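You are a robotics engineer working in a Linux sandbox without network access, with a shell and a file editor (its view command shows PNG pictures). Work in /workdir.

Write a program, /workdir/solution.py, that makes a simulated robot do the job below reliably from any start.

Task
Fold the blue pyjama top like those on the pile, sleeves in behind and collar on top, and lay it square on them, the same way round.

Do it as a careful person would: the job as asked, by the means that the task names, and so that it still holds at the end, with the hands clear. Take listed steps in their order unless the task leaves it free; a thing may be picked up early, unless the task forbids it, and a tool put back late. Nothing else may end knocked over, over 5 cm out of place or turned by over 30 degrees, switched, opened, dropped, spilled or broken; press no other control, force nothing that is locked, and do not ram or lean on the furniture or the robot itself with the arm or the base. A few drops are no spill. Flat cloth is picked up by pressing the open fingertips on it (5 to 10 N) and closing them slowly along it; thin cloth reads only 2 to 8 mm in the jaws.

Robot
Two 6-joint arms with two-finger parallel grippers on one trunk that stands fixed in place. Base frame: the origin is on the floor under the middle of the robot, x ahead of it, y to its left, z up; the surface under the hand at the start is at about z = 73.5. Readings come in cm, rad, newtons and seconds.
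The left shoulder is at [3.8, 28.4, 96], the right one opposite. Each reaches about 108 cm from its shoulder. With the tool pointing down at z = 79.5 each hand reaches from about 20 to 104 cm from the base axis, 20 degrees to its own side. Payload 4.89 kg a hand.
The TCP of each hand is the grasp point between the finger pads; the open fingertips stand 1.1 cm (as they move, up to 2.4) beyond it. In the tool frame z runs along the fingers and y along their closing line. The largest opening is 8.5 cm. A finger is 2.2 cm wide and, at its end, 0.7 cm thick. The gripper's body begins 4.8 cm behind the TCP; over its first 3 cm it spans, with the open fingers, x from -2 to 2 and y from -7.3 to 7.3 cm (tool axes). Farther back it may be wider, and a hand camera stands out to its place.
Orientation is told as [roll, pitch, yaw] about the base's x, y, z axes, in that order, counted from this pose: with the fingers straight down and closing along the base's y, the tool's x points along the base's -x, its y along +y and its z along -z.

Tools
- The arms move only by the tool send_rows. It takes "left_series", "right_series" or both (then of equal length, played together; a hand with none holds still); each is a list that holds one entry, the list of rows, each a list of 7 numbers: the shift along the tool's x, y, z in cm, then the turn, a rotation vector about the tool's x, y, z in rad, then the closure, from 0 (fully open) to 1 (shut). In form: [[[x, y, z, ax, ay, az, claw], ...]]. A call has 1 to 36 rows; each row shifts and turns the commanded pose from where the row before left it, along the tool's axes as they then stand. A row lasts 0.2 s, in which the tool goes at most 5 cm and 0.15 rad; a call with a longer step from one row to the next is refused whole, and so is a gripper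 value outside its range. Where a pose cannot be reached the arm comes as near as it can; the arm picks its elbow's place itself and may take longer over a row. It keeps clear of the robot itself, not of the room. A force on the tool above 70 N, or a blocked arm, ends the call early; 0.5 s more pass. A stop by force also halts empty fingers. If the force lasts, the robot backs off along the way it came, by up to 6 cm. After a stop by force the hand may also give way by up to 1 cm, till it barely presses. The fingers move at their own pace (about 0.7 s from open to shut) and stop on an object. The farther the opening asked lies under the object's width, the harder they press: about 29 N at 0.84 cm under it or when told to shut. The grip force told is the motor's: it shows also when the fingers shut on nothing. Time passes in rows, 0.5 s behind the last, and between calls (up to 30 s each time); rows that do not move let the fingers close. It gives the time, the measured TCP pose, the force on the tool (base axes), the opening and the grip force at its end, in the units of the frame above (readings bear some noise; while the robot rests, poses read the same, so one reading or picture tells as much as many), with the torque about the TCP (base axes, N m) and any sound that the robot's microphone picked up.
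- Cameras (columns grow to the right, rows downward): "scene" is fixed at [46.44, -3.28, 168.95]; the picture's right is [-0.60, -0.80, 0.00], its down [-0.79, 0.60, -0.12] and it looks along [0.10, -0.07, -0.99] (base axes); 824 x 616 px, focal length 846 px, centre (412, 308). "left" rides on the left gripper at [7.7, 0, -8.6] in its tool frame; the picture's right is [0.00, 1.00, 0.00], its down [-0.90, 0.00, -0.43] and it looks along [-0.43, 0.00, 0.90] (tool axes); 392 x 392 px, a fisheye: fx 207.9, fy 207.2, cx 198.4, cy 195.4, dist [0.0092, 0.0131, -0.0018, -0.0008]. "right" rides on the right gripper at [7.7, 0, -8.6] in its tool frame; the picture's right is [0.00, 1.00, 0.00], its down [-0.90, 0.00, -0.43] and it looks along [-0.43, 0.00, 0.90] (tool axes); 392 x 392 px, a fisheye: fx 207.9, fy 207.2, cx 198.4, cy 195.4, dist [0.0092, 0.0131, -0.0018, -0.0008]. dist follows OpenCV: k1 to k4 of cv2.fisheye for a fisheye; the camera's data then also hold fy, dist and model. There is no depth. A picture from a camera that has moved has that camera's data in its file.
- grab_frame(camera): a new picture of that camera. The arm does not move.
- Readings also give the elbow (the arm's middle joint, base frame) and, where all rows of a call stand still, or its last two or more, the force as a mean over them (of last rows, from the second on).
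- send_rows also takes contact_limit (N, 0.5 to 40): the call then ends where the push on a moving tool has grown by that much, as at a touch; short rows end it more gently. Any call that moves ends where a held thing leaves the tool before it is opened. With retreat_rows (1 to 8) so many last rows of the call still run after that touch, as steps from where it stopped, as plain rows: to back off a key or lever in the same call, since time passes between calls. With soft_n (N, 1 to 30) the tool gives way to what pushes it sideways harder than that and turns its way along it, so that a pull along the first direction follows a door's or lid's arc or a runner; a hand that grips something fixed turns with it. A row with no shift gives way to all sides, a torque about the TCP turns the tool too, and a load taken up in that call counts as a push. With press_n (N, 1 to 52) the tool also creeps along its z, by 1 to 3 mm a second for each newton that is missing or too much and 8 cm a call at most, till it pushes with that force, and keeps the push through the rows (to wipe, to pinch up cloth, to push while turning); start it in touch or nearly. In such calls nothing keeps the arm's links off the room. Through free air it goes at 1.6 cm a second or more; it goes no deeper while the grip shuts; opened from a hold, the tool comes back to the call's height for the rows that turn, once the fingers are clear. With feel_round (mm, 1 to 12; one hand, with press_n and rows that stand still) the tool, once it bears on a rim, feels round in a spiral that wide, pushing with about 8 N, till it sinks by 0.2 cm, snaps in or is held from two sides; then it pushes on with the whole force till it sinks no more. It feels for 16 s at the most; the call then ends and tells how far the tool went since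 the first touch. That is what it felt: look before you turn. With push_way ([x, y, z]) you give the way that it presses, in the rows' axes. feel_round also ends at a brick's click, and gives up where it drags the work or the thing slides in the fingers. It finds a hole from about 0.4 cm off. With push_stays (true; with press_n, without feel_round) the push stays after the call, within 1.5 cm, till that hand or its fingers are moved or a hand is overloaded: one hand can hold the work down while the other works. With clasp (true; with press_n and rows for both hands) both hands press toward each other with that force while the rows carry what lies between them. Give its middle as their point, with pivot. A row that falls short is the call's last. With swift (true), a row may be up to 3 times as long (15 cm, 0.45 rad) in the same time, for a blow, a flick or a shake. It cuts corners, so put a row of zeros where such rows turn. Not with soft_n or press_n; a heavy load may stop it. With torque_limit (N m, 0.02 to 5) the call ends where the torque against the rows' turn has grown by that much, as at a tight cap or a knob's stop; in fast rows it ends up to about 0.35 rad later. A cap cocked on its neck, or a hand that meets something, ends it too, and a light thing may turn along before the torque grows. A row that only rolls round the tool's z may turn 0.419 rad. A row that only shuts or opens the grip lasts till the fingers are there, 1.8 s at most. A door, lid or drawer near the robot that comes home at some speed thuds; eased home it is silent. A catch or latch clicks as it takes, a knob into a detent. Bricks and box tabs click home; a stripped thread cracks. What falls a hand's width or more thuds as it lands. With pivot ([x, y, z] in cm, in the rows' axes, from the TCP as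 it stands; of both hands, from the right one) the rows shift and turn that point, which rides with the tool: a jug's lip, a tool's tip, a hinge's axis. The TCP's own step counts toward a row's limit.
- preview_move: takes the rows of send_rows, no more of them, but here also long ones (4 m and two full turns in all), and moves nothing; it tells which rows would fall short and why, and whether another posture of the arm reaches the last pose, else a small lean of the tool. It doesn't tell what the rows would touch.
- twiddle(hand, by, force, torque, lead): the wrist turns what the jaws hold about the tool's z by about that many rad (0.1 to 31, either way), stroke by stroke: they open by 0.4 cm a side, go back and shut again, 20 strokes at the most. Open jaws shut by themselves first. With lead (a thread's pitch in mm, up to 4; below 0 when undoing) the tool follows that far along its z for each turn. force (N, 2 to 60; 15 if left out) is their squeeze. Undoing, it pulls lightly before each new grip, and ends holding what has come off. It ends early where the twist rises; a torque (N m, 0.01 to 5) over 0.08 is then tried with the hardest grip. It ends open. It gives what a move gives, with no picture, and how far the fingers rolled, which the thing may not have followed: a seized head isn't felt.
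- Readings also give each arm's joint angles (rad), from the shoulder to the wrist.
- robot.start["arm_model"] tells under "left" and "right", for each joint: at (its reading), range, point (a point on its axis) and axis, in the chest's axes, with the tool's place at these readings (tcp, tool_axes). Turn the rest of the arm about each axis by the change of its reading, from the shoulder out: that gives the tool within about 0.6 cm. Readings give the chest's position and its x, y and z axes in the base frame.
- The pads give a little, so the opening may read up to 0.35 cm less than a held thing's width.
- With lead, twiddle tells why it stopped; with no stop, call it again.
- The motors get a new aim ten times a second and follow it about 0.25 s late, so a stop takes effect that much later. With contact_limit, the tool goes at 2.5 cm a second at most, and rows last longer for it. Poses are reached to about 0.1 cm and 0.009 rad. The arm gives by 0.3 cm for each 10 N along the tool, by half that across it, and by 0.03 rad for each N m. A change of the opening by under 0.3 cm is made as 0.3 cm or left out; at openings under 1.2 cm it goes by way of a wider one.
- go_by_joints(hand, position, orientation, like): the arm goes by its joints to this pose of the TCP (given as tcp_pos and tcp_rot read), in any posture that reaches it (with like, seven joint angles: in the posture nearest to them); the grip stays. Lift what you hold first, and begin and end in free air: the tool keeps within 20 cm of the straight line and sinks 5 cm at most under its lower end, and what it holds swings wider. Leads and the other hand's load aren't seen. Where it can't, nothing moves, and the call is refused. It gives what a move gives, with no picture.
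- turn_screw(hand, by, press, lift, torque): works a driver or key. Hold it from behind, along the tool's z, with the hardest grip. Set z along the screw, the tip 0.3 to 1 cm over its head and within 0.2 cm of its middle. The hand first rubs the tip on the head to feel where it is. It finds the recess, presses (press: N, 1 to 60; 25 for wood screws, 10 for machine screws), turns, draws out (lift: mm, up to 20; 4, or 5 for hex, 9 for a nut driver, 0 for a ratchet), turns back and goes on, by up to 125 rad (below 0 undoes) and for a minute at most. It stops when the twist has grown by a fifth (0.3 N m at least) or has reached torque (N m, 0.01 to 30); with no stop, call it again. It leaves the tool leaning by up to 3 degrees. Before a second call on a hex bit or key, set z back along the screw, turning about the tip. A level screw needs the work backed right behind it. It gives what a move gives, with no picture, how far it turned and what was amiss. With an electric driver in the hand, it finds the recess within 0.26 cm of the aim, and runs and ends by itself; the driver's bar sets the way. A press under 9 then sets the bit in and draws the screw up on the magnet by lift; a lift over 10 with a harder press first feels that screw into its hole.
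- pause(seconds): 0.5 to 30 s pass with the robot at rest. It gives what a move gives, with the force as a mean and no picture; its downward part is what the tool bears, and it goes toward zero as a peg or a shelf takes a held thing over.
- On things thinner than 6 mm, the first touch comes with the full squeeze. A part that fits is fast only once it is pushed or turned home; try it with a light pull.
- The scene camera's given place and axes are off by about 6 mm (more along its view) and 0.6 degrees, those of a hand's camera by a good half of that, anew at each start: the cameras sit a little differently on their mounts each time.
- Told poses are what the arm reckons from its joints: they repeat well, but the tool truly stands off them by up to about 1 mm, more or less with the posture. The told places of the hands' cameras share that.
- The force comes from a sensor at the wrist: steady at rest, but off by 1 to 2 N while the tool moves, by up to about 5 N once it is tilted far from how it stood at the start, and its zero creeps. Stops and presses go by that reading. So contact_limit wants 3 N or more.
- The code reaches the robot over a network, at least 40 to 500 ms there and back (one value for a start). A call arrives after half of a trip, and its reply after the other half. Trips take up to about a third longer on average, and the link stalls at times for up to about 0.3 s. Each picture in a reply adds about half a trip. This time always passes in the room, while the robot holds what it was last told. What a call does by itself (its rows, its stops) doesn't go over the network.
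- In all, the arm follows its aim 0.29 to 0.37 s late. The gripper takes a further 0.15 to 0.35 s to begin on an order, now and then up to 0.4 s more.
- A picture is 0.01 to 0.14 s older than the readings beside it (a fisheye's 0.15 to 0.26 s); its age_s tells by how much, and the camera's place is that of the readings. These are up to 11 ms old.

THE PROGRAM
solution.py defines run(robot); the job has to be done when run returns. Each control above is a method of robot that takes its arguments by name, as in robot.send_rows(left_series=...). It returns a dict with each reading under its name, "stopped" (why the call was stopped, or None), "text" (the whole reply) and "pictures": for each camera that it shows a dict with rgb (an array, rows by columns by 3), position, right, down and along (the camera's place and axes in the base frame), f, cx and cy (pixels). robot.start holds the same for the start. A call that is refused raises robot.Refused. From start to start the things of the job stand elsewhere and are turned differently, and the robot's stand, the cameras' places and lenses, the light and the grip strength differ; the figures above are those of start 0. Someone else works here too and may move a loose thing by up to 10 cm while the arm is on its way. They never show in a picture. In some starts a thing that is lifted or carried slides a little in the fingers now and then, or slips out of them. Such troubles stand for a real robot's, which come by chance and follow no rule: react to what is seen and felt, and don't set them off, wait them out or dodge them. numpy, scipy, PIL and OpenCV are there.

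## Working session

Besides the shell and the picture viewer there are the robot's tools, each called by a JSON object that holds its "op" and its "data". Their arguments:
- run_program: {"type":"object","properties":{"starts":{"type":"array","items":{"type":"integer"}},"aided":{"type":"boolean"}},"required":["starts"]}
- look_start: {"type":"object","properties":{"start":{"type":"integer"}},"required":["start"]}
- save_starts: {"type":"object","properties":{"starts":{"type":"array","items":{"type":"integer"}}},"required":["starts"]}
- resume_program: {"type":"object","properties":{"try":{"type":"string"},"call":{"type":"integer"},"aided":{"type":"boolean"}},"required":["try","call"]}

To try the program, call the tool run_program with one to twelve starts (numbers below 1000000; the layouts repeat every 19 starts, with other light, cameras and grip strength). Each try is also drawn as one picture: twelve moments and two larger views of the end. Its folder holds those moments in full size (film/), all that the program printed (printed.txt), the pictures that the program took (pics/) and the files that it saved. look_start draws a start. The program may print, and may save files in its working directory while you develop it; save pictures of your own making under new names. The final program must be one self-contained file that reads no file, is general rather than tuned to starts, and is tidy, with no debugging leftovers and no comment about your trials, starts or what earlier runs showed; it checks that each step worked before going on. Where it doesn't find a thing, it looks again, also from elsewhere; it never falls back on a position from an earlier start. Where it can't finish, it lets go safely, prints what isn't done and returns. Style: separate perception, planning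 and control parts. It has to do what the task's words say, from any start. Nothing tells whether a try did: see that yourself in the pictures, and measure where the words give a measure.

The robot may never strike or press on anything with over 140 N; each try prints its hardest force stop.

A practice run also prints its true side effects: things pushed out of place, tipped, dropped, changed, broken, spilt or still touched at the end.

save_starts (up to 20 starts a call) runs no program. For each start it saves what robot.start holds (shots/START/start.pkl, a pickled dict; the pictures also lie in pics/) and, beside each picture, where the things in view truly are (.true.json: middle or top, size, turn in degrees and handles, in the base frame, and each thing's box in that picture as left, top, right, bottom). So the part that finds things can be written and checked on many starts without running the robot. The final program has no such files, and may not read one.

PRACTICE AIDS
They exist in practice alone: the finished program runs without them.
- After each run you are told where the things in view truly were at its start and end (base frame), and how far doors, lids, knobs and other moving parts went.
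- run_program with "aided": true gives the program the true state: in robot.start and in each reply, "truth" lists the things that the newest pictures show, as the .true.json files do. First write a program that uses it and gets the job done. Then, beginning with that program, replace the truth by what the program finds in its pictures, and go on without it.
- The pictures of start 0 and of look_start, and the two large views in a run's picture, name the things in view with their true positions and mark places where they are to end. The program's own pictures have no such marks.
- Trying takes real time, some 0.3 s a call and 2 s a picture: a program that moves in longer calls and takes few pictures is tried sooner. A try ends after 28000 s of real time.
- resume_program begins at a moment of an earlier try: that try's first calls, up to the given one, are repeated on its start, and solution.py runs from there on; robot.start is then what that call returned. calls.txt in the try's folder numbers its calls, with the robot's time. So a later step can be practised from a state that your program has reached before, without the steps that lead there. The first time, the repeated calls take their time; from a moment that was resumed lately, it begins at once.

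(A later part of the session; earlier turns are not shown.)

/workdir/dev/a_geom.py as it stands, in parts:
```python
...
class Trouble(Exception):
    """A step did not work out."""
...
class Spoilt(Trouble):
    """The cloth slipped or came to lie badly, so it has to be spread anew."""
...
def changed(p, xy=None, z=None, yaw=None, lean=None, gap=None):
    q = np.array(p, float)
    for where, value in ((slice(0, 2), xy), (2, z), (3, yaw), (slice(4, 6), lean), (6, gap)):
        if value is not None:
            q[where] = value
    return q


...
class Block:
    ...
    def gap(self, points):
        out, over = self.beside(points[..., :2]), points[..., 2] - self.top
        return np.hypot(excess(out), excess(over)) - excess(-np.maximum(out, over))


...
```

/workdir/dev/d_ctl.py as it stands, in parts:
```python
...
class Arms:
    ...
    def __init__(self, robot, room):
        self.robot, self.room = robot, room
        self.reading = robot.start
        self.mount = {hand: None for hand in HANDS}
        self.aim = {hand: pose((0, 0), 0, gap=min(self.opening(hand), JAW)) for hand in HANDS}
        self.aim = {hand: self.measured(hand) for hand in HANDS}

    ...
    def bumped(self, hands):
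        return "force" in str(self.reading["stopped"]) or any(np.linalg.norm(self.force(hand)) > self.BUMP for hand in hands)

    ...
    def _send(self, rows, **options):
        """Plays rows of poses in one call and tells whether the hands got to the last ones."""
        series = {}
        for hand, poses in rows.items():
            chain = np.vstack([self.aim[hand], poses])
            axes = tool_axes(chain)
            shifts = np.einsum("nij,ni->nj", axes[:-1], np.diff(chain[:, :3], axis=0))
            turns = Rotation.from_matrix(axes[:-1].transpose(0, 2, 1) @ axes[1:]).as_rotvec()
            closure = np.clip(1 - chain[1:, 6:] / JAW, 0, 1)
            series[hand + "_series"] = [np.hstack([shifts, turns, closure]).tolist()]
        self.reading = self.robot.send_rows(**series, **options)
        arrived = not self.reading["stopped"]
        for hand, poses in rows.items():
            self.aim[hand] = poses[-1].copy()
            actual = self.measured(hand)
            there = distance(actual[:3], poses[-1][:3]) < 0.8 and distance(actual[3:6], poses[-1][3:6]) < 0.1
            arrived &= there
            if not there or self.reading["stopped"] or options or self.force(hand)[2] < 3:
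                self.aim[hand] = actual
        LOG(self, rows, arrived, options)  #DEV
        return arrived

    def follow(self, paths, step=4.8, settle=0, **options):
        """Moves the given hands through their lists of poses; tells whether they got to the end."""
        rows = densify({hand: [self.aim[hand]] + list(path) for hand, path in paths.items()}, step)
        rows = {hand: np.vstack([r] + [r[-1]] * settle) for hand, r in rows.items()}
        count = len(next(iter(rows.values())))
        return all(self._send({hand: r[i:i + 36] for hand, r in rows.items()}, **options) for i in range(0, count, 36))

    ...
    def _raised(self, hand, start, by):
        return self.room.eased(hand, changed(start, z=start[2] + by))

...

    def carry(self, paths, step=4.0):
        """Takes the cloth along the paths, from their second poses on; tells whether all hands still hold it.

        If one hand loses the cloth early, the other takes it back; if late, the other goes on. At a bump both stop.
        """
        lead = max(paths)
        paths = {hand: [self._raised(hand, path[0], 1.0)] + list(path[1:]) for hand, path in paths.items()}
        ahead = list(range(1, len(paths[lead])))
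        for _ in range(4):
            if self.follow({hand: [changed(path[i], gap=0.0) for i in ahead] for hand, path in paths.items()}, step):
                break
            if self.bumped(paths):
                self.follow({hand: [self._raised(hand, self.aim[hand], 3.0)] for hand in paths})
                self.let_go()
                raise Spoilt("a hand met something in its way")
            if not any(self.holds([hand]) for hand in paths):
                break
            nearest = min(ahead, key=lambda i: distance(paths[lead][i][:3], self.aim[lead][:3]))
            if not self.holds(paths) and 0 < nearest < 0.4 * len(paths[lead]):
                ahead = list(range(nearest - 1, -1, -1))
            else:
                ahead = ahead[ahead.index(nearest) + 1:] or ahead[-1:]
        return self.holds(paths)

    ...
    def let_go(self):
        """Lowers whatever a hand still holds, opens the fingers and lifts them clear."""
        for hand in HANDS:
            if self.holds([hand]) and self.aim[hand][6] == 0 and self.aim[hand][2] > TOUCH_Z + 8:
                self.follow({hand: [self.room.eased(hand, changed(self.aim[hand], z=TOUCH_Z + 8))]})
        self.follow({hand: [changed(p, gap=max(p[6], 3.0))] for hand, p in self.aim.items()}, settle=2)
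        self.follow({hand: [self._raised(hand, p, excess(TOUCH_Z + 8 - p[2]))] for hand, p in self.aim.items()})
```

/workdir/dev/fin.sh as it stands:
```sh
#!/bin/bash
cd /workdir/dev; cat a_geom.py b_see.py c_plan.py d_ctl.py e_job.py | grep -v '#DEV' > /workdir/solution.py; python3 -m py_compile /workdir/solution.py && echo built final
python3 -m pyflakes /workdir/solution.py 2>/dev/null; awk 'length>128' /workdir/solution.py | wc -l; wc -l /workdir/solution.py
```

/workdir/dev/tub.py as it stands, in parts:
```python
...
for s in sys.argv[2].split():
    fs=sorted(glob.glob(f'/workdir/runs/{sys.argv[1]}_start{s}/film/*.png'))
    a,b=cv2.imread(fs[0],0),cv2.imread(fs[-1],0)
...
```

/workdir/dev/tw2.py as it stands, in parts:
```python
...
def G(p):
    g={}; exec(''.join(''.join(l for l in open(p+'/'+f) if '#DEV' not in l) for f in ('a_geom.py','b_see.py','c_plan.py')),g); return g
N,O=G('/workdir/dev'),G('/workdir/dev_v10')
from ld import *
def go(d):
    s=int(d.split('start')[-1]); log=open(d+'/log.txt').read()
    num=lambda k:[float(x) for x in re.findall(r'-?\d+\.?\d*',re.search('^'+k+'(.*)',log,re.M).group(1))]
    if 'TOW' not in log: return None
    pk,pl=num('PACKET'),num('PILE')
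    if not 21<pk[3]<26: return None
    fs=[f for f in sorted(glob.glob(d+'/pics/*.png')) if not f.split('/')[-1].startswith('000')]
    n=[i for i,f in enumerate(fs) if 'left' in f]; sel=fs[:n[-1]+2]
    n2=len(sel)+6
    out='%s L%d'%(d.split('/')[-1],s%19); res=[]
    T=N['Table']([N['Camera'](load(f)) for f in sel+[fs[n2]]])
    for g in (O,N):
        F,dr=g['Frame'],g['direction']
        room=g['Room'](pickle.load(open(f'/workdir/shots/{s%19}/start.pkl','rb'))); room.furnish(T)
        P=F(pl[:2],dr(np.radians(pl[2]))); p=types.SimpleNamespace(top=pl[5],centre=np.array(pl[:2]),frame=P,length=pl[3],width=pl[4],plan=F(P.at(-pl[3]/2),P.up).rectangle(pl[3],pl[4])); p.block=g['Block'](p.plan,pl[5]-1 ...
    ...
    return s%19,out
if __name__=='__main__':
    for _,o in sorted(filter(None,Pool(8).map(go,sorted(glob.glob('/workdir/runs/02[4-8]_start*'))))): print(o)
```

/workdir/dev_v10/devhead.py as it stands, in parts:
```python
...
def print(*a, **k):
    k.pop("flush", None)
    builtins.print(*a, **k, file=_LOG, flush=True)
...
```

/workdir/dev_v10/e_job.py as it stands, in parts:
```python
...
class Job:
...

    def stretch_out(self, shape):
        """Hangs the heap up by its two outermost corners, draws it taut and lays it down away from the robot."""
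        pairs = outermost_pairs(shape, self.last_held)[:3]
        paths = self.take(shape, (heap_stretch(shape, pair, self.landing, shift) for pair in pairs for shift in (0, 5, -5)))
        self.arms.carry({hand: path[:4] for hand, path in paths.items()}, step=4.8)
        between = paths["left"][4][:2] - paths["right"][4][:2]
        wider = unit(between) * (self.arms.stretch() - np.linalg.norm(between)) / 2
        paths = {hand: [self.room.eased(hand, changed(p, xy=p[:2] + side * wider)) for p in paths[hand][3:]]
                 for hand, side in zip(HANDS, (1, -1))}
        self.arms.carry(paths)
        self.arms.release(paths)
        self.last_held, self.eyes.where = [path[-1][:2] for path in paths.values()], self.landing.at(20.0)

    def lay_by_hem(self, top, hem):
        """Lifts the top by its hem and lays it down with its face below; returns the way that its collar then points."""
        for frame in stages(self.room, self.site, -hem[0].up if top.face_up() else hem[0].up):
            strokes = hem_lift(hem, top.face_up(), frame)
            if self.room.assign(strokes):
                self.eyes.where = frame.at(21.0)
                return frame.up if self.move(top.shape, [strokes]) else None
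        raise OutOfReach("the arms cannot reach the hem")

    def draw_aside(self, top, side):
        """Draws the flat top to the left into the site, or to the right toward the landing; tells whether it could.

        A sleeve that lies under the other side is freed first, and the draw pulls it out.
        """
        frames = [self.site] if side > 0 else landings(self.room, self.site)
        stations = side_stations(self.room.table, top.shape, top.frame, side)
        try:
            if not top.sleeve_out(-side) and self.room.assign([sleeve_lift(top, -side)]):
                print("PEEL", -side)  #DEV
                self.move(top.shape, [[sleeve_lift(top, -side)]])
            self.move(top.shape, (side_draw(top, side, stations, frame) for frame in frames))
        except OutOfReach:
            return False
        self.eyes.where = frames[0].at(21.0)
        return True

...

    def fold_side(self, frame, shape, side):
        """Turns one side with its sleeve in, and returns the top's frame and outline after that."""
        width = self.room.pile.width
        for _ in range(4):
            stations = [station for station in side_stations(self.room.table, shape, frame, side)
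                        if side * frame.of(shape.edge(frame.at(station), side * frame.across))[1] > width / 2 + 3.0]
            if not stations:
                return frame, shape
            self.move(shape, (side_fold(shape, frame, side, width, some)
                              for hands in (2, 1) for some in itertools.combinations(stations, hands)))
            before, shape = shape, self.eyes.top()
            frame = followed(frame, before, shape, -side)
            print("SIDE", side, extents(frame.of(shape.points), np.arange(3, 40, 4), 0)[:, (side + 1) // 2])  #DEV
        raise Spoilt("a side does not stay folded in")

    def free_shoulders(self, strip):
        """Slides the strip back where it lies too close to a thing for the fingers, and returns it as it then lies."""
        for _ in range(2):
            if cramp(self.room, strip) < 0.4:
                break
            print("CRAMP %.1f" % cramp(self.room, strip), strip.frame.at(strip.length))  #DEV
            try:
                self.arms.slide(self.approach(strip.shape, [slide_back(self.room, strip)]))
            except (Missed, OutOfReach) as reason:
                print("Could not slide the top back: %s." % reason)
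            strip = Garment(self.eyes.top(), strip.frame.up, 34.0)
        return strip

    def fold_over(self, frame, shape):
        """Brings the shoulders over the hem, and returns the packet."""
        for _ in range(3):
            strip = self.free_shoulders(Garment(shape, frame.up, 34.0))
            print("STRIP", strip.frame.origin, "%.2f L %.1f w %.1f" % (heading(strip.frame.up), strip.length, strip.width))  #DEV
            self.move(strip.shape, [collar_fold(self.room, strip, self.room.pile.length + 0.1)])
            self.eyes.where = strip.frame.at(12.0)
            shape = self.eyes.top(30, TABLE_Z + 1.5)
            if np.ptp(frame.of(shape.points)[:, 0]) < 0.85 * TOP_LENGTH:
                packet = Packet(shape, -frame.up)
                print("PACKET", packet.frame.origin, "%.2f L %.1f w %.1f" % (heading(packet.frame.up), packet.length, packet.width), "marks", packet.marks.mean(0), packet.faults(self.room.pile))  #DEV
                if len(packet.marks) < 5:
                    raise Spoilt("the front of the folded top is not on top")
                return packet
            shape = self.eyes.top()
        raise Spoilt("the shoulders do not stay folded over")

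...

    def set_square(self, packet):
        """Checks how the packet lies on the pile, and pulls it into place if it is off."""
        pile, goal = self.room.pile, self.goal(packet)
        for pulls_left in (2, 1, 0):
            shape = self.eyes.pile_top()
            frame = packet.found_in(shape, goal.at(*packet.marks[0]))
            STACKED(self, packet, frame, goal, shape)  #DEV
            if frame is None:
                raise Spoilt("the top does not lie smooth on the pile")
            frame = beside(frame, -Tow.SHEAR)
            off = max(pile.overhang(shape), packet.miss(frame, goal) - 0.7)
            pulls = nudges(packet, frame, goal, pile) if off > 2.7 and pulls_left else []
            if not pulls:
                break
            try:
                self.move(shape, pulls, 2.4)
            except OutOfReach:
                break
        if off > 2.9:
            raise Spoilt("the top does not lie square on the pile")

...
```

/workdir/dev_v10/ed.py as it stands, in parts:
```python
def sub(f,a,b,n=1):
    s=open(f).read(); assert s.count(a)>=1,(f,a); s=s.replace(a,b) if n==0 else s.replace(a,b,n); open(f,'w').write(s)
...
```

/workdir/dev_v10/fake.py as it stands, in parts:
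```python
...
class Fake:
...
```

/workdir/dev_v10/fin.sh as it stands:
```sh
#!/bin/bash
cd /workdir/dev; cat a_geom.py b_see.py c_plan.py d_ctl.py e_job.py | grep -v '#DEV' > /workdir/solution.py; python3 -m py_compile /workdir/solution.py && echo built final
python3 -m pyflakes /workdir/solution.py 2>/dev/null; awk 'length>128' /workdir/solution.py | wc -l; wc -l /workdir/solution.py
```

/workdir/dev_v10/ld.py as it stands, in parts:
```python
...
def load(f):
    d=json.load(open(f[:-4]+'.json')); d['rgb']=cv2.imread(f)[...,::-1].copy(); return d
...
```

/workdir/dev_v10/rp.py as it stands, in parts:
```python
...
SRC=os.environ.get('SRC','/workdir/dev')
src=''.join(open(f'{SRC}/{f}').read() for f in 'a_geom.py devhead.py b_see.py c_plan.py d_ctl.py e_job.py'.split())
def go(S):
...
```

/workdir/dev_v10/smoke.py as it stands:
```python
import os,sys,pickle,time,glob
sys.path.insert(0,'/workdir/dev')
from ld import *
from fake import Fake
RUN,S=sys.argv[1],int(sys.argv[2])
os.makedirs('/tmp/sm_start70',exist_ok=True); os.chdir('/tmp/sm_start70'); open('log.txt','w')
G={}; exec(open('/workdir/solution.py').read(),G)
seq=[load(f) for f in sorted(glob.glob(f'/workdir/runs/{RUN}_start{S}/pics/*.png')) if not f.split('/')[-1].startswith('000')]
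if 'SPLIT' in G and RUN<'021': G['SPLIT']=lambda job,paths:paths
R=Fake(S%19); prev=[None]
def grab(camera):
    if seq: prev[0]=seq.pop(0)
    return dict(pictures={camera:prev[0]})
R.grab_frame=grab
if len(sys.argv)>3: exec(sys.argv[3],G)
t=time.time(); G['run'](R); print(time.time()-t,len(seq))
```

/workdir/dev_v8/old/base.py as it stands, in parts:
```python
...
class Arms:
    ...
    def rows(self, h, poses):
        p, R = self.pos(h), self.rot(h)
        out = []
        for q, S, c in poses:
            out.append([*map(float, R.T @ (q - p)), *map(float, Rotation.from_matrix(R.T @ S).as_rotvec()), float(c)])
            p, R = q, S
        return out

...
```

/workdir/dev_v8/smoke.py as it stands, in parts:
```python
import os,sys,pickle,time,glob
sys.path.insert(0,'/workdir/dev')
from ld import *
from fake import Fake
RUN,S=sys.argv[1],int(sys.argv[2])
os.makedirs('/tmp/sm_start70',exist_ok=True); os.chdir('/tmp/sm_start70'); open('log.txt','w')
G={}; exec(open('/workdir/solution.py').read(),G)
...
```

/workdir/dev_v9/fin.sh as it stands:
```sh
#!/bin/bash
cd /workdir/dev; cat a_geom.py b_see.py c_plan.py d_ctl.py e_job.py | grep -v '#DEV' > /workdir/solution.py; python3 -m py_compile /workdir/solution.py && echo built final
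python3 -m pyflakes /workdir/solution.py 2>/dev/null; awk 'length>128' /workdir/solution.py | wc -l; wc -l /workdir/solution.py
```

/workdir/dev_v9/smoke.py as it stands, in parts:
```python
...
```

```bash
cd /workdir/dev; PYTHONPATH=. python3 - <<'E'
from ed import *
sub('d_ctl.py','''            if self.bumped(paths):
                self.follow({hand: [self._raised(hand, self.aim[hand], 3.0)] for hand in paths})
                self.let_go()
                raise Spoilt("a hand met something in its way")
''','''            if self.bumped(paths):
                self.back_off(paths)
                break
''')
sub('d_ctl.py','''    def carry(self, paths, step=4.0):''','''    def back_off(self, hands):
        """Lifts the hands after a bump; the job is given up if that keeps happening."""
        print("A hand met something in its way.")
        self.follow({hand: [self._raised(hand, self.aim[hand], 3.0)] for hand in hands})
        self.bumps += 1
        if self.bumps > 2:
            raise Trouble("the hands keep meeting something")

    def carry(self, paths, step=4.0):''')
sub('d_ctl.py','''        self.reading = robot.start
''','''        self.reading, self.bumps = robot.start, 0
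''')
sub('d_ctl.py','''        paths = {hand: [self._raised(hand, path[0], 1.0)] + list(path[1:]) for hand, path in paths.items()}
''','''        paths = {hand: [changed(path[0], z=path[0][2] + 1.0)] + list(path[1:]) for hand, path in paths.items()}
''')
E
(time python3 tw2.py) > /tmp/tw2.txt 2>&1; sed 's/skew0/s0/g' /tmp/tw2.txt
cat > lk.py <<'E'
# lk.py RUN starts : replays the pictures through the present sources; least true clearance of the finger links from the tub in each step
import os,sys,glob
from ld import *
from fake import Fake
from multiprocessing import Pool
SRC=os.environ.get('SRC','/workdir/dev')
src=''.join(''.join(l for l in open(f'{SRC}/{f}') if '#DEV' not in l) for f in 'a_geom.py b_see.py c_plan.py d_ctl.py e_job.py'.split())
def go(d):
    S=int(d.split('start')[-1]); G={}; exec(src,G); msgs=[]; G['print']=msgs.append
    seq=[load(f) for f in sorted(glob.glob(d+'/pics/*.png')) if not f.split('/')[-1].startswith('000')]
    R=Fake(S%19); R.grab_frame=lambda camera:dict(pictures={camera:seq.pop(0)})
    send=G['Arms']._send; least={}
    def _send(self,rows,**o):
        f=sys._getframe(1); names=[]
        while f: names.append(f.f_code.co_name); f=f.f_back
        step=next((n for n in names if n in('stretch_out','lay_by_hem','draw_aside','fold_side','free_shoulders','fold_over','stack','set_square')),'other')
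        for h,r in rows.items():
            r=G['densify']({h:[self.aim[h]]+list(r)},1.0)[h]; A=G['tool_axes'](r); u=r[:,6]/8.5
            for (y0,z0),(y1,z1) in (((2.54,-3.3),(6.8,-4.7)),((5.53,-7.0),(6.2,-9.4)),((1.3,0),(5.4,-1.3)),((0.2,1.8),(4.3,0.5))):
                for sy in(1,-1):
                    for x in(-.6,.6):
                        p=r[:,:3]+np.einsum('nij,nj->ni',A,np.column_stack([x+0*u,sy*(y0+u*(y1-y0)),z0+u*(z1-z0)]))
                        for B in self.room.things: least[step]=min(least.get(step,99),B.gap(p).min()-.7)
        return send(self,rows,**o)
    G['Arms']._send=_send
    try: G['run'](R); e='ok'
    except Exception as x: e=repr(x)
    return S%19,'%s L%d %s left %d %s %s'%(d.split('/')[-1],S%19,e,len(seq),{k:round(float(v),1) for k,v in least.items() if v<2.5},msgs)
if __name__=='__main__':
    for _,o in sorted(Pool(8).map(go,[f'/workdir/runs/{sys.argv[1]}_start{s}' for s in sys.argv[2].split()])): print(o)
E
```

```text
025_start152 L0 | k0 c8.1 hand 5.4 link 2.1 cloth 0.4 s0 0.92 max 0.92 n88 | k0 c8.1 hand 5.4 link 2.3 cloth 0.4 s0 0.92 max 0.92 n88
026_start171 L0 | k0 c7.5 hand 5.7 link 2.0 cloth 0.3 s0 0.92 max 0.92 n86 | k0 c7.5 hand 5.7 link 2.4 cloth 0.3 s0 0.92 max 0.92 n86
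025_start153 L1 | k0 c5.4 hand 5.4 link 2.2 cloth 1.5 s0 0.67 max 0.98 n101 | k0 c5.4 hand 5.4 link 2.7 cloth 1.5 s0 0.67 max 0.98 n101
026_start172 L1 | k0 c5.7 hand 4.7 link 1.9 cloth 0.5 s0 0.55 max 0.93 n104 | k0 c5.7 hand 7.3 link 3.7 cloth 2.7 s0 0.63 max 1.00 n98
028_start191 L1 | k0 c6.4 hand 8.4 link 6.0 cloth 2.4 s0 0.65 max 1.04 n92 | k0 c6.4 hand 8.4 link 5.5 cloth 2.4 s0 0.65 max 1.04 n92
025_start154 L2 | k0 c8.7 hand 11.9 link 5.6 cloth 9.1 s0 1.03 max 1.16 n74 | k0 c8.7 hand 11.9 link 5.6 cloth 9.1 s0 1.03 max 1.16 n74
026_start173 L2 | k0 c7.4 hand 13.1 link 6.9 cloth 9.3 s0 0.93 max 1.20 n73 | k0 c7.4 hand 13.1 link 6.9 cloth 9.3 s0 0.93 max 1.20 n73
028_start192 L2 | k0 c7.8 hand 12.5 link 6.2 cloth 9.2 s0 0.98 max 1.17 n74 | k0 c7.8 hand 12.5 link 6.2 cloth 9.2 s0 0.98 max 1.17 n74
025_start155 L3 | k0 c7.4 hand 4.8 link 1.0 cloth 0.3 s0 0.99 max 1.15 n91 | k0 c7.4 hand 4.8 link 2.0 cloth 0.3 s0 0.99 max 1.15 n91
027_start174 L3 | k0 c7.0 hand 4.8 link 1.2 cloth 1.1 s0 0.94 max 1.20 n90 | k0 c7.1 hand 4.8 link 2.2 cloth 1.1 s0 0.94 max 1.20 n90
028_start193 L3 | k0 c5.7 hand 5.4 link 1.5 cloth 0.9 s0 0.87 max 1.16 n87 | k0 c5.7 hand 5.4 link 2.8 cloth 0.9 s0 0.87 max 1.16 n87
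024_start118 L4 | k0 c4.8 hand 3.1 link 0.2 cloth 0.9 s0 0.91 max 0.96 n94 | k0 c5.3 hand 5.2 link 2.2 cloth 2.1 s0 1.01 max 1.01 n92
025_start156 L4 | k0 c6.2 hand 3.7 link 0.6 cloth 0.8 s0 0.99 max 1.02 n94 | k0 c6.7 hand 5.1 link 2.1 cloth 1.7 s0 1.07 max 1.07 n92
027_start175 L4 | k0 c4.5 hand 4.1 link 0.1 cloth 0.9 s0 0.93 max 0.93 n93 | k0 c4.8 hand 5.0 link 2.0 cloth 1.6 s0 0.98 max 0.98 n92
028_start194 L4 | k0 c5.1 hand 3.6 link -0.0 cloth 0.7 s0 0.95 max 0.97 n94 | k0 c5.5 hand 4.8 link 2.0 cloth 1.6 s0 1.02 max 1.02 n93
025_start157 L5 | k0 c5.5 hand 5.9 link 1.2 cloth 2.6 s0 0.77 max 1.04 n94 | k0 c5.5 hand 5.9 link 1.8 cloth 2.6 s0 0.77 max 1.04 n94
027_start176 L5 | k0 c6.0 hand 7.9 link 2.9 cloth 4.2 s0 0.75 max 1.09 n87 | k0 c6.0 hand 7.9 link 3.9 cloth 4.2 s0 0.75 max 1.09 n87
028_start195 L5 | k0 c6.2 hand 7.2 link 2.3 cloth 4.3 s0 0.80 max 1.10 n89 | k0 c6.2 hand 7.2 link 3.6 cloth 4.3 s0 0.80 max 1.10 n89
024_start120 L6 | k0 c5.0 hand 7.6 link 3.3 cloth 3.6 s0 0.80 max 0.91 n95 | k0 c5.0 hand 7.6 link 4.7 cloth 3.6 s0 0.80 max 0.91 n95
027_start177 L6 | k0 c5.1 hand 8.1 link 4.1 cloth 4.1 s0 0.81 max 0.93 n93 | k0 c5.1 hand 8.1 link 5.0 cloth 4.1 s0 0.81 max 0.93 n93
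028_start196 L6 | k0 c5.6 hand 11.0 link 9.3 cloth 6.3 s0 0.88 max 0.96 n89 | k0 c5.6 hand 11.0 link 9.3 cloth 6.3 s0 0.88 max 0.96 n89
024_start121 L7 | k0 c10.9 hand 5.1 link 1.0 cloth -0.8 s0 1.24 max 1.24 n100 | k0 c10.9 hand 5.1 link 2.2 cloth -0.8 s0 1.24 max 1.24 n100
024_start140 L7 | k0 c5.9 hand 6.0 link 1.2 cloth 0.9 s0 0.98 max 0.99 n96 | k0 c5.9 hand 6.0 link 2.5 cloth 0.9 s0 0.98 max 0.99 n96
025_start159 L7 | k0 c10.8 hand 5.1 link 1.0 cloth -0.3 s0 1.10 max 1.10 n96 | k0 c10.8 hand 5.1 link 2.1 cloth -0.3 s0 1.10 max 1.10 n96
027_start178 L7 | k0 c5.4 hand 5.5 link 1.6 cloth 0.8 s0 0.97 max 1.00 n95 | k0 c5.4 hand 5.5 link 2.5 cloth 0.8 s0 0.97 max 1.00 n95
028_start197 L7 | k0 c5.1 hand 7.0 link 1.9 cloth 1.1 s0 0.92 max 1.02 n93 | k0 c5.1 hand 7.0 link 2.9 cloth 1.1 s0 0.92 max 1.02 n93
024_start122 L8 | k0 c10.1 hand 5.4 link 1.1 cloth 0.1 s0 1.13 max 1.13 n116 | k0 c10.1 hand 5.4 link 1.7 cloth 0.1 s0 1.13 max 1.13 n116
024_start141 L8 | k0 c7.4 hand 5.7 link 1.7 cloth 0.5 s0 0.94 max 0.94 n114 | k0 c7.4 hand 5.7 link 2.3 cloth 0.5 s0 0.94 max 0.94 n114
025_start160 L8 | k0 c6.9 hand 7.0 link 2.5 cloth 1.4 s0 0.93 max 0.98 n112 | k0 c6.9 hand 7.0 link 2.6 cloth 1.4 s0 0.93 max 0.98 n112
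027_start179 L8 | k0 c6.9 hand 6.6 link 2.2 cloth 1.1 s0 0.94 max 0.94 n113 | k0 c6.9 hand 6.6 link 2.6 cloth 1.1 s0 0.94 max 0.94 n113
025_start161 L9 | k0 c13.9 hand 10.2 link 5.0 cloth 3.3 s0 0.62 max 0.86 n92 | k0 c13.9 hand 10.2 link 5.0 cloth 3.3 s0 0.62 max 0.86 n92
027_start180 L9 | k0 c14.7 hand 9.8 link 4.9 cloth 4.6 s0 0.92 max 0.92 n86 | k0 c14.7 hand 9.8 link 5.2 cloth 4.6 s0 0.92 max 0.92 n86
024_start124 L10 | k0 c9.0 hand 8.0 link 3.4 cloth 2.3 s0 0.63 max 0.98 n100 | k0 c9.0 hand 8.0 link 4.7 cloth 2.3 s0 0.63 max 0.98 n100
026_start162 L10 | k0 c9.3 hand 8.6 link 4.4 cloth 2.5 s0 0.63 max 1.01 n99 | k0 c9.3 hand 8.6 link 5.2 cloth 2.5 s0 0.63 max 1.01 n99
027_start181 L10 | k0 c10.2 hand 6.9 link 2.6 cloth 0.8 s0 0.57 max 0.87 n102 | k0 c10.2 hand 6.9 link 4.1 cloth 0.8 s0 0.57 max 0.87 n102
024_start125 L11 | k0 c5.5 hand 8.0 link 2.8 cloth 2.9 s0 0.69 max 0.89 n98 | k0 c5.5 hand 8.0 link 3.7 cloth 2.9 s0 0.69 max 0.89 n98
026_start163 L11 | k0 c5.5 hand 8.1 link 2.8 cloth 2.8 s0 0.68 max 0.88 n99 | k0 c5.5 hand 8.1 link 3.7 cloth 2.8 s0 0.68 max 0.88 n99
027_start182 L11 | k0 c5.7 hand 7.3 link 2.7 cloth 2.1 s0 0.64 max 0.88 n98 | k0 c5.7 hand 7.3 link 4.9 cloth 2.1 s0 0.64 max 0.88 n98
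024_start126 L12 | k0 c5.9 hand 6.6 link 2.3 cloth 3.1 s0 0.92 max 1.02 n83 | k0 c5.9 hand 6.6 link 2.3 cloth 3.1 s0 0.92 max 1.02 n83
026_start164 L12 | k0 c5.8 hand 6.7 link 2.2 cloth 3.2 s0 0.91 max 1.08 n82 | k0 c5.8 hand 6.7 link 2.6 cloth 3.2 s0 0.91 max 1.08 n82
027_start183 L12 | k0 c6.3 hand 8.9 link 3.5 cloth 5.1 s0 0.99 max 1.06 n77 | k0 c6.3 hand 8.9 link 3.4 cloth 5.1 s0 0.99 max 1.06 n77
026_start165 L13 | k0 c5.4 hand 7.0 link 1.9 cloth 2.6 s0 0.55 max 0.91 n106 | k0 c5.4 hand 7.0 link 2.8 cloth 2.6 s0 0.55 max 0.91 n106
027_start184 L13 | k0 c6.2 hand 5.1 link 0.9 cloth 1.2 s0 0.48 max 0.94 n112 | k0 c6.2 hand 5.1 link 2.3 cloth 1.2 s0 0.48 max 0.94 n112
026_start166 L14 | k0 c11.8 hand 8.4 link 4.4 cloth 5.6 s0 1.21 max 1.41 n72 | k0 c11.8 hand 8.4 link 4.5 cloth 5.6 s0 1.21 max 1.41 n72
027_start185 L14 | k0 c13.1 hand 8.0 link 3.1 cloth 5.4 s0 1.22 max 1.42 n73 | k0 c13.1 hand 8.0 link 4.2 cloth 5.4 s0 1.22 max 1.42 n73
024_start129 L15 | k0 c22.1 hand 4.6 link 0.6 cloth -1.7 s0 1.26 max 1.26 n100 | k0 c22.3 hand 4.6 link 1.8 cloth -1.7 s0 1.26 max 1.26 n100
026_start167 L15 | k0 c24.4 hand 4.4 link 1.0 cloth -2.1 s0 1.24 max 1.24 n102 | k0 c24.6 hand 5.5 link 2.5 cloth -0.8 s0 1.27 max 1.27 n100
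028_start186 L15 | k0 c18.6 hand 5.3 link 1.1 cloth -0.8 s0 1.24 max 1.24 n101 | k0 c18.6 hand 5.3 link 2.4 cloth -0.8 s0 1.24 max 1.24 n101
024_start130 L16 | k0 c7.1 hand 6.0 link 1.6 cloth 1.2 s0 0.81 max 1.01 n99 | k0 c7.1 hand 6.0 link 2.6 cloth 1.2 s0 0.81 max 1.01 n99
026_start168 L16 | k0 c8.5 hand 5.3 link 1.4 cloth 0.5 s0 0.93 max 1.27 n101 | k0 c8.5 hand 5.3 link 2.2 cloth 0.5 s0 0.93 max 1.27 n101
028_start187 L16 | k0 c6.7 hand 7.0 link 1.7 cloth 1.3 s0 0.73 max 1.05 n98 | k0 c6.7 hand 7.0 link 3.3 cloth 1.3 s0 0.73 max 1.05 n98
025_start150 L17 | k0 c6.4 hand 4.0 link 1.2 cloth 0.6 s0 0.88 max 1.02 n91 | k0 c6.5 hand 5.6 link 2.3 cloth 1.4 s0 0.93 max 1.06 n89
026_start169 L17 | k0 c6.4 hand 5.5 link 1.9 cloth 2.9 s0 0.85 max 1.13 n89 | k0 c6.4 hand 5.5 link 2.4 cloth 2.9 s0 0.85 max 1.13 n89
028_start188 L17 | k0 c7.3 hand 4.6 link 2.4 cloth 1.7 s0 0.82 max 1.07 n86 | k0 c7.5 hand 4.6 link 2.5 cloth 1.7 s0 0.82 max 1.07 n86
024_start132 L18 | k0 c18.1 hand 5.9 link 1.6 cloth -0.5 s0 1.24 max 1.24 n103 | k0 c18.1 hand 5.9 link 2.4 cloth -0.5 s0 1.24 max 1.24 n103
025_start151 L18 | k0 c20.5 hand 6.2 link 1.4 cloth -0.2 s0 1.36 max 1.36 n104 | k0 c20.5 hand 6.2 link 2.0 cloth -0.2 s0 1.36 max 1.36 n104
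026_start170 L18 | k0 c17.4 hand 5.7 link 1.7 cloth -0.4 s0 1.30 max 1.30 n103 | k0 c17.4 hand 5.7 link 2.2 cloth -0.4 s0 1.30 max 1.30 n103

real	2m4.820s
user	3m42.407s
sys	0m11.224s
```

```bash
cd /workdir/dev; time python3 lk.py 027 "174 175 176 177 178 179 180 181 182 183 184 185"; python3 lk.py 026 "167 168 169 170 171 172 173"
```

```text
027_start174 L3 ok left 0 {'stretch_out': 2.2, 'fold_over': 0.3, 'stack': 2.4} []
027_start175 L4 ok left 0 {'stretch_out': 1.7, 'fold_over': 0.5, 'stack': 2.3} []
027_start176 L5 ok left 0 {'draw_aside': 0.5} []
027_start177 L6 ok left 0 {'other': 2.3, 'stretch_out': 0.9, 'fold_side': 1.8} []
027_start178 L7 ok left 0 {'stretch_out': 2.1, 'fold_over': 0.6, 'stack': 2.3} []
027_start179 L8 ok left 0 {'stretch_out': 2.2, 'fold_over': 0.5} []
027_start180 L9 ok left 0 {'other': 1.5, 'stretch_out': 0.7} []
027_start181 L10 ok left 0 {'other': 1.7, 'stretch_out': 0.3} []
027_start182 L11 ok left 0 {'stretch_out': 2.5} []
027_start183 L12 ok left 0 {'fold_over': 0.8} []
027_start184 L13 ok left 0 {'other': 1.7, 'stretch_out': 0.8, 'stack': 2.4} []
027_start185 L14 ok left 0 {'other': 1.1, 'stretch_out': 0.1} []
026_start171 L0 ok left 2 {'stretch_out': 2.3, 'fold_over': 0.6} []
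026_start172 L1 ok left 2 {'other': 1.9, 'stretch_out': 1.1} []
026_start173 L2 ok left 2 {'other': 1.3, 'stretch_out': 0.4} []
026_start167 L15 ok left 2 {'fold_over': 0.8} []
026_start168 L16 ok left 2 {'stretch_out': 2.3, 'fold_over': 0.6, 'stack': 2.4} []
026_start169 L17 IndexError('pop from empty list') left 0 {'stretch_out': 0.8} ['Starting over: a side does not stay folded in.']
026_start170 L18 ok left 2 {'fold_over': 2.2, 'stack': 2.0} []
real	2m0.534s
user	3m48.219s
sys	0m4.758s
```

```bash
cd /workdir/dev; SRC=/workdir/dev_v10 python3 lk.py 026 169; ./fin.sh; python3 smoke.py 027 175; diff ../sol_027.py ../solution.py; cp ../solution.py ../sol_029.py
```

```text
026_start169 L17 IndexError('pop from empty list') left 0 {'stretch_out': 0.8} ['Starting over: a side does not stay folded in.']
built final
0
1638 /workdir/solution.py
17.364375591278076 0
345c345
<         """The bare table round the cloth in view, and whatever is paler than that."""
---
>         """The bare table round the cloth in view, and how much paler than that each place is."""
352,353c352
<         paleness = (tint[..., 2] - tint[..., 0]) * (usable & (self.light > 0.6 * self.GREY) & ~grown(self.cloth, 2))
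<         return bare, ndimage.binary_propagation(opened(paleness > 0.16, 1.0), mask=opened(paleness > 0.1, 0.6))
---
>         return bare, (tint[..., 2] - tint[..., 0]) * (usable & (self.light > 0.6 * self.GREY) & ~grown(self.cloth, 2))
451,452c450,456
<         pale = np.choose(np.argmin(remoteness, axis=0), [view.surface()[1] for view in views])
<         self.things = [self._ground_plan(part) for part in blobs(pale & self.top(-2.0) & ~bare, 60)]
---
>         paleness = np.choose(np.argmin(remoteness, axis=0), [view.surface()[1] for view in views])
>         parts = blobs(opened(paleness > 0.1, 0.6) & self.top(-2.0) & ~bare, 60)
>         self.things = [self._ground_plan(part) for part in parts if self._contrast(paleness, part) > 0.08]
> 
>     def _contrast(self, paleness, part):
>         """How much paler the part is than the table next to it; a mere sheen fades out slowly."""
>         return np.median(paleness[part]) - np.median(paleness[grown(part, 3.0) & self.top(-2.0) & ~part])
508c512
<         checks = {"it is not as long as the others": abs(self.length - pile.length - 0.9) > 2.2,
---
>         checks = {"it is not as long as the others": abs(self.length - pile.length - 0.6) > 2.3,
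791a796,799
>     def clearance(self, xy):
>         """How far this place is from the nearest thing on the table."""
>         return min([block.beside(xy) for block in self.things] + [np.inf])
> 
843c851,852
<         yield min(frames, key=lambda frame: room.unfitness(frame, [[(2, 13), (2, -13)], [(44, 13), (44, -13)]]))
---
>         yield min(frames, key=lambda frame: room.unfitness(frame, [[(2, 13), (2, -13)], [(44, 13), (44, -13)]])
>                   + room.crowding(frame.at(0.0, np.array([13.0, -13.0])), 7.0))
1059c1068
<                 + room.crowding(cloth, 1.0) + 0.3 * excess(1.5 - early) ** 2
---
>                 + room.crowding(cloth, 1.0) + room.crowding(places, 5.0) + 0.3 * excess(1.5 - early) ** 2
1063c1072
<         """The best few strokes."""
---
>         """The best few strokes. The wrist leans ahead, but less so beside a thing, which the fingers' links would brush."""
1069,1070c1078,1080
<             yield [Stroke(grip, [(places[i], heights[i], headings[i] - self.first, 0.6 * direction(headings[i]))
<                                  for i in picks])]
---
>             leans = np.interp([self.room.clearance(places[i]) for i in picks], (7.0, 11.0), (0.25, 0.6))
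>             yield [Stroke(grip, [(places[i], heights[i], headings[i] - self.first, lean * direction(headings[i]))
>                                  for i, lean in zip(picks, leans)])]
1078c1088,1089
<     PRESS = 7.0     # newtons
---
>     PRESS = 7.0     # newtons with which the fingertips bear on the cloth
>     BUMP = 20.0     # newtons that tell of something in a hand's way
1082c1093
<         self.reading = robot.start
---
>         self.reading, self.bumps = robot.start, 0
1103a1115,1117
>     def bumped(self, hands):
>         return "force" in str(self.reading["stopped"]) or any(np.linalg.norm(self.force(hand)) > self.BUMP for hand in hands)
> 
1211a1226,1233
>     def back_off(self, hands):
>         """Lifts the hands after a bump; the job is given up if that keeps happening."""
>         print("A hand met something in its way.")
>         self.follow({hand: [self._raised(hand, self.aim[hand], 3.0)] for hand in hands})
>         self.bumps += 1
>         if self.bumps > 2:
>             raise Trouble("the hands keep meeting something")
> 
1215c1237
<         If one hand loses the cloth early, the other takes it back; if late, the other goes on.
---
>         If one hand loses the cloth early, the other takes it back; if late, the other goes on. At a bump both stop.
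1217a1240
>         paths = {hand: [changed(path[0], z=path[0][2] + 1.0)] + list(path[1:]) for hand, path in paths.items()}
1220a1244,1246
>                 break
>             if self.bumped(paths):
>                 self.back_off(paths)
```

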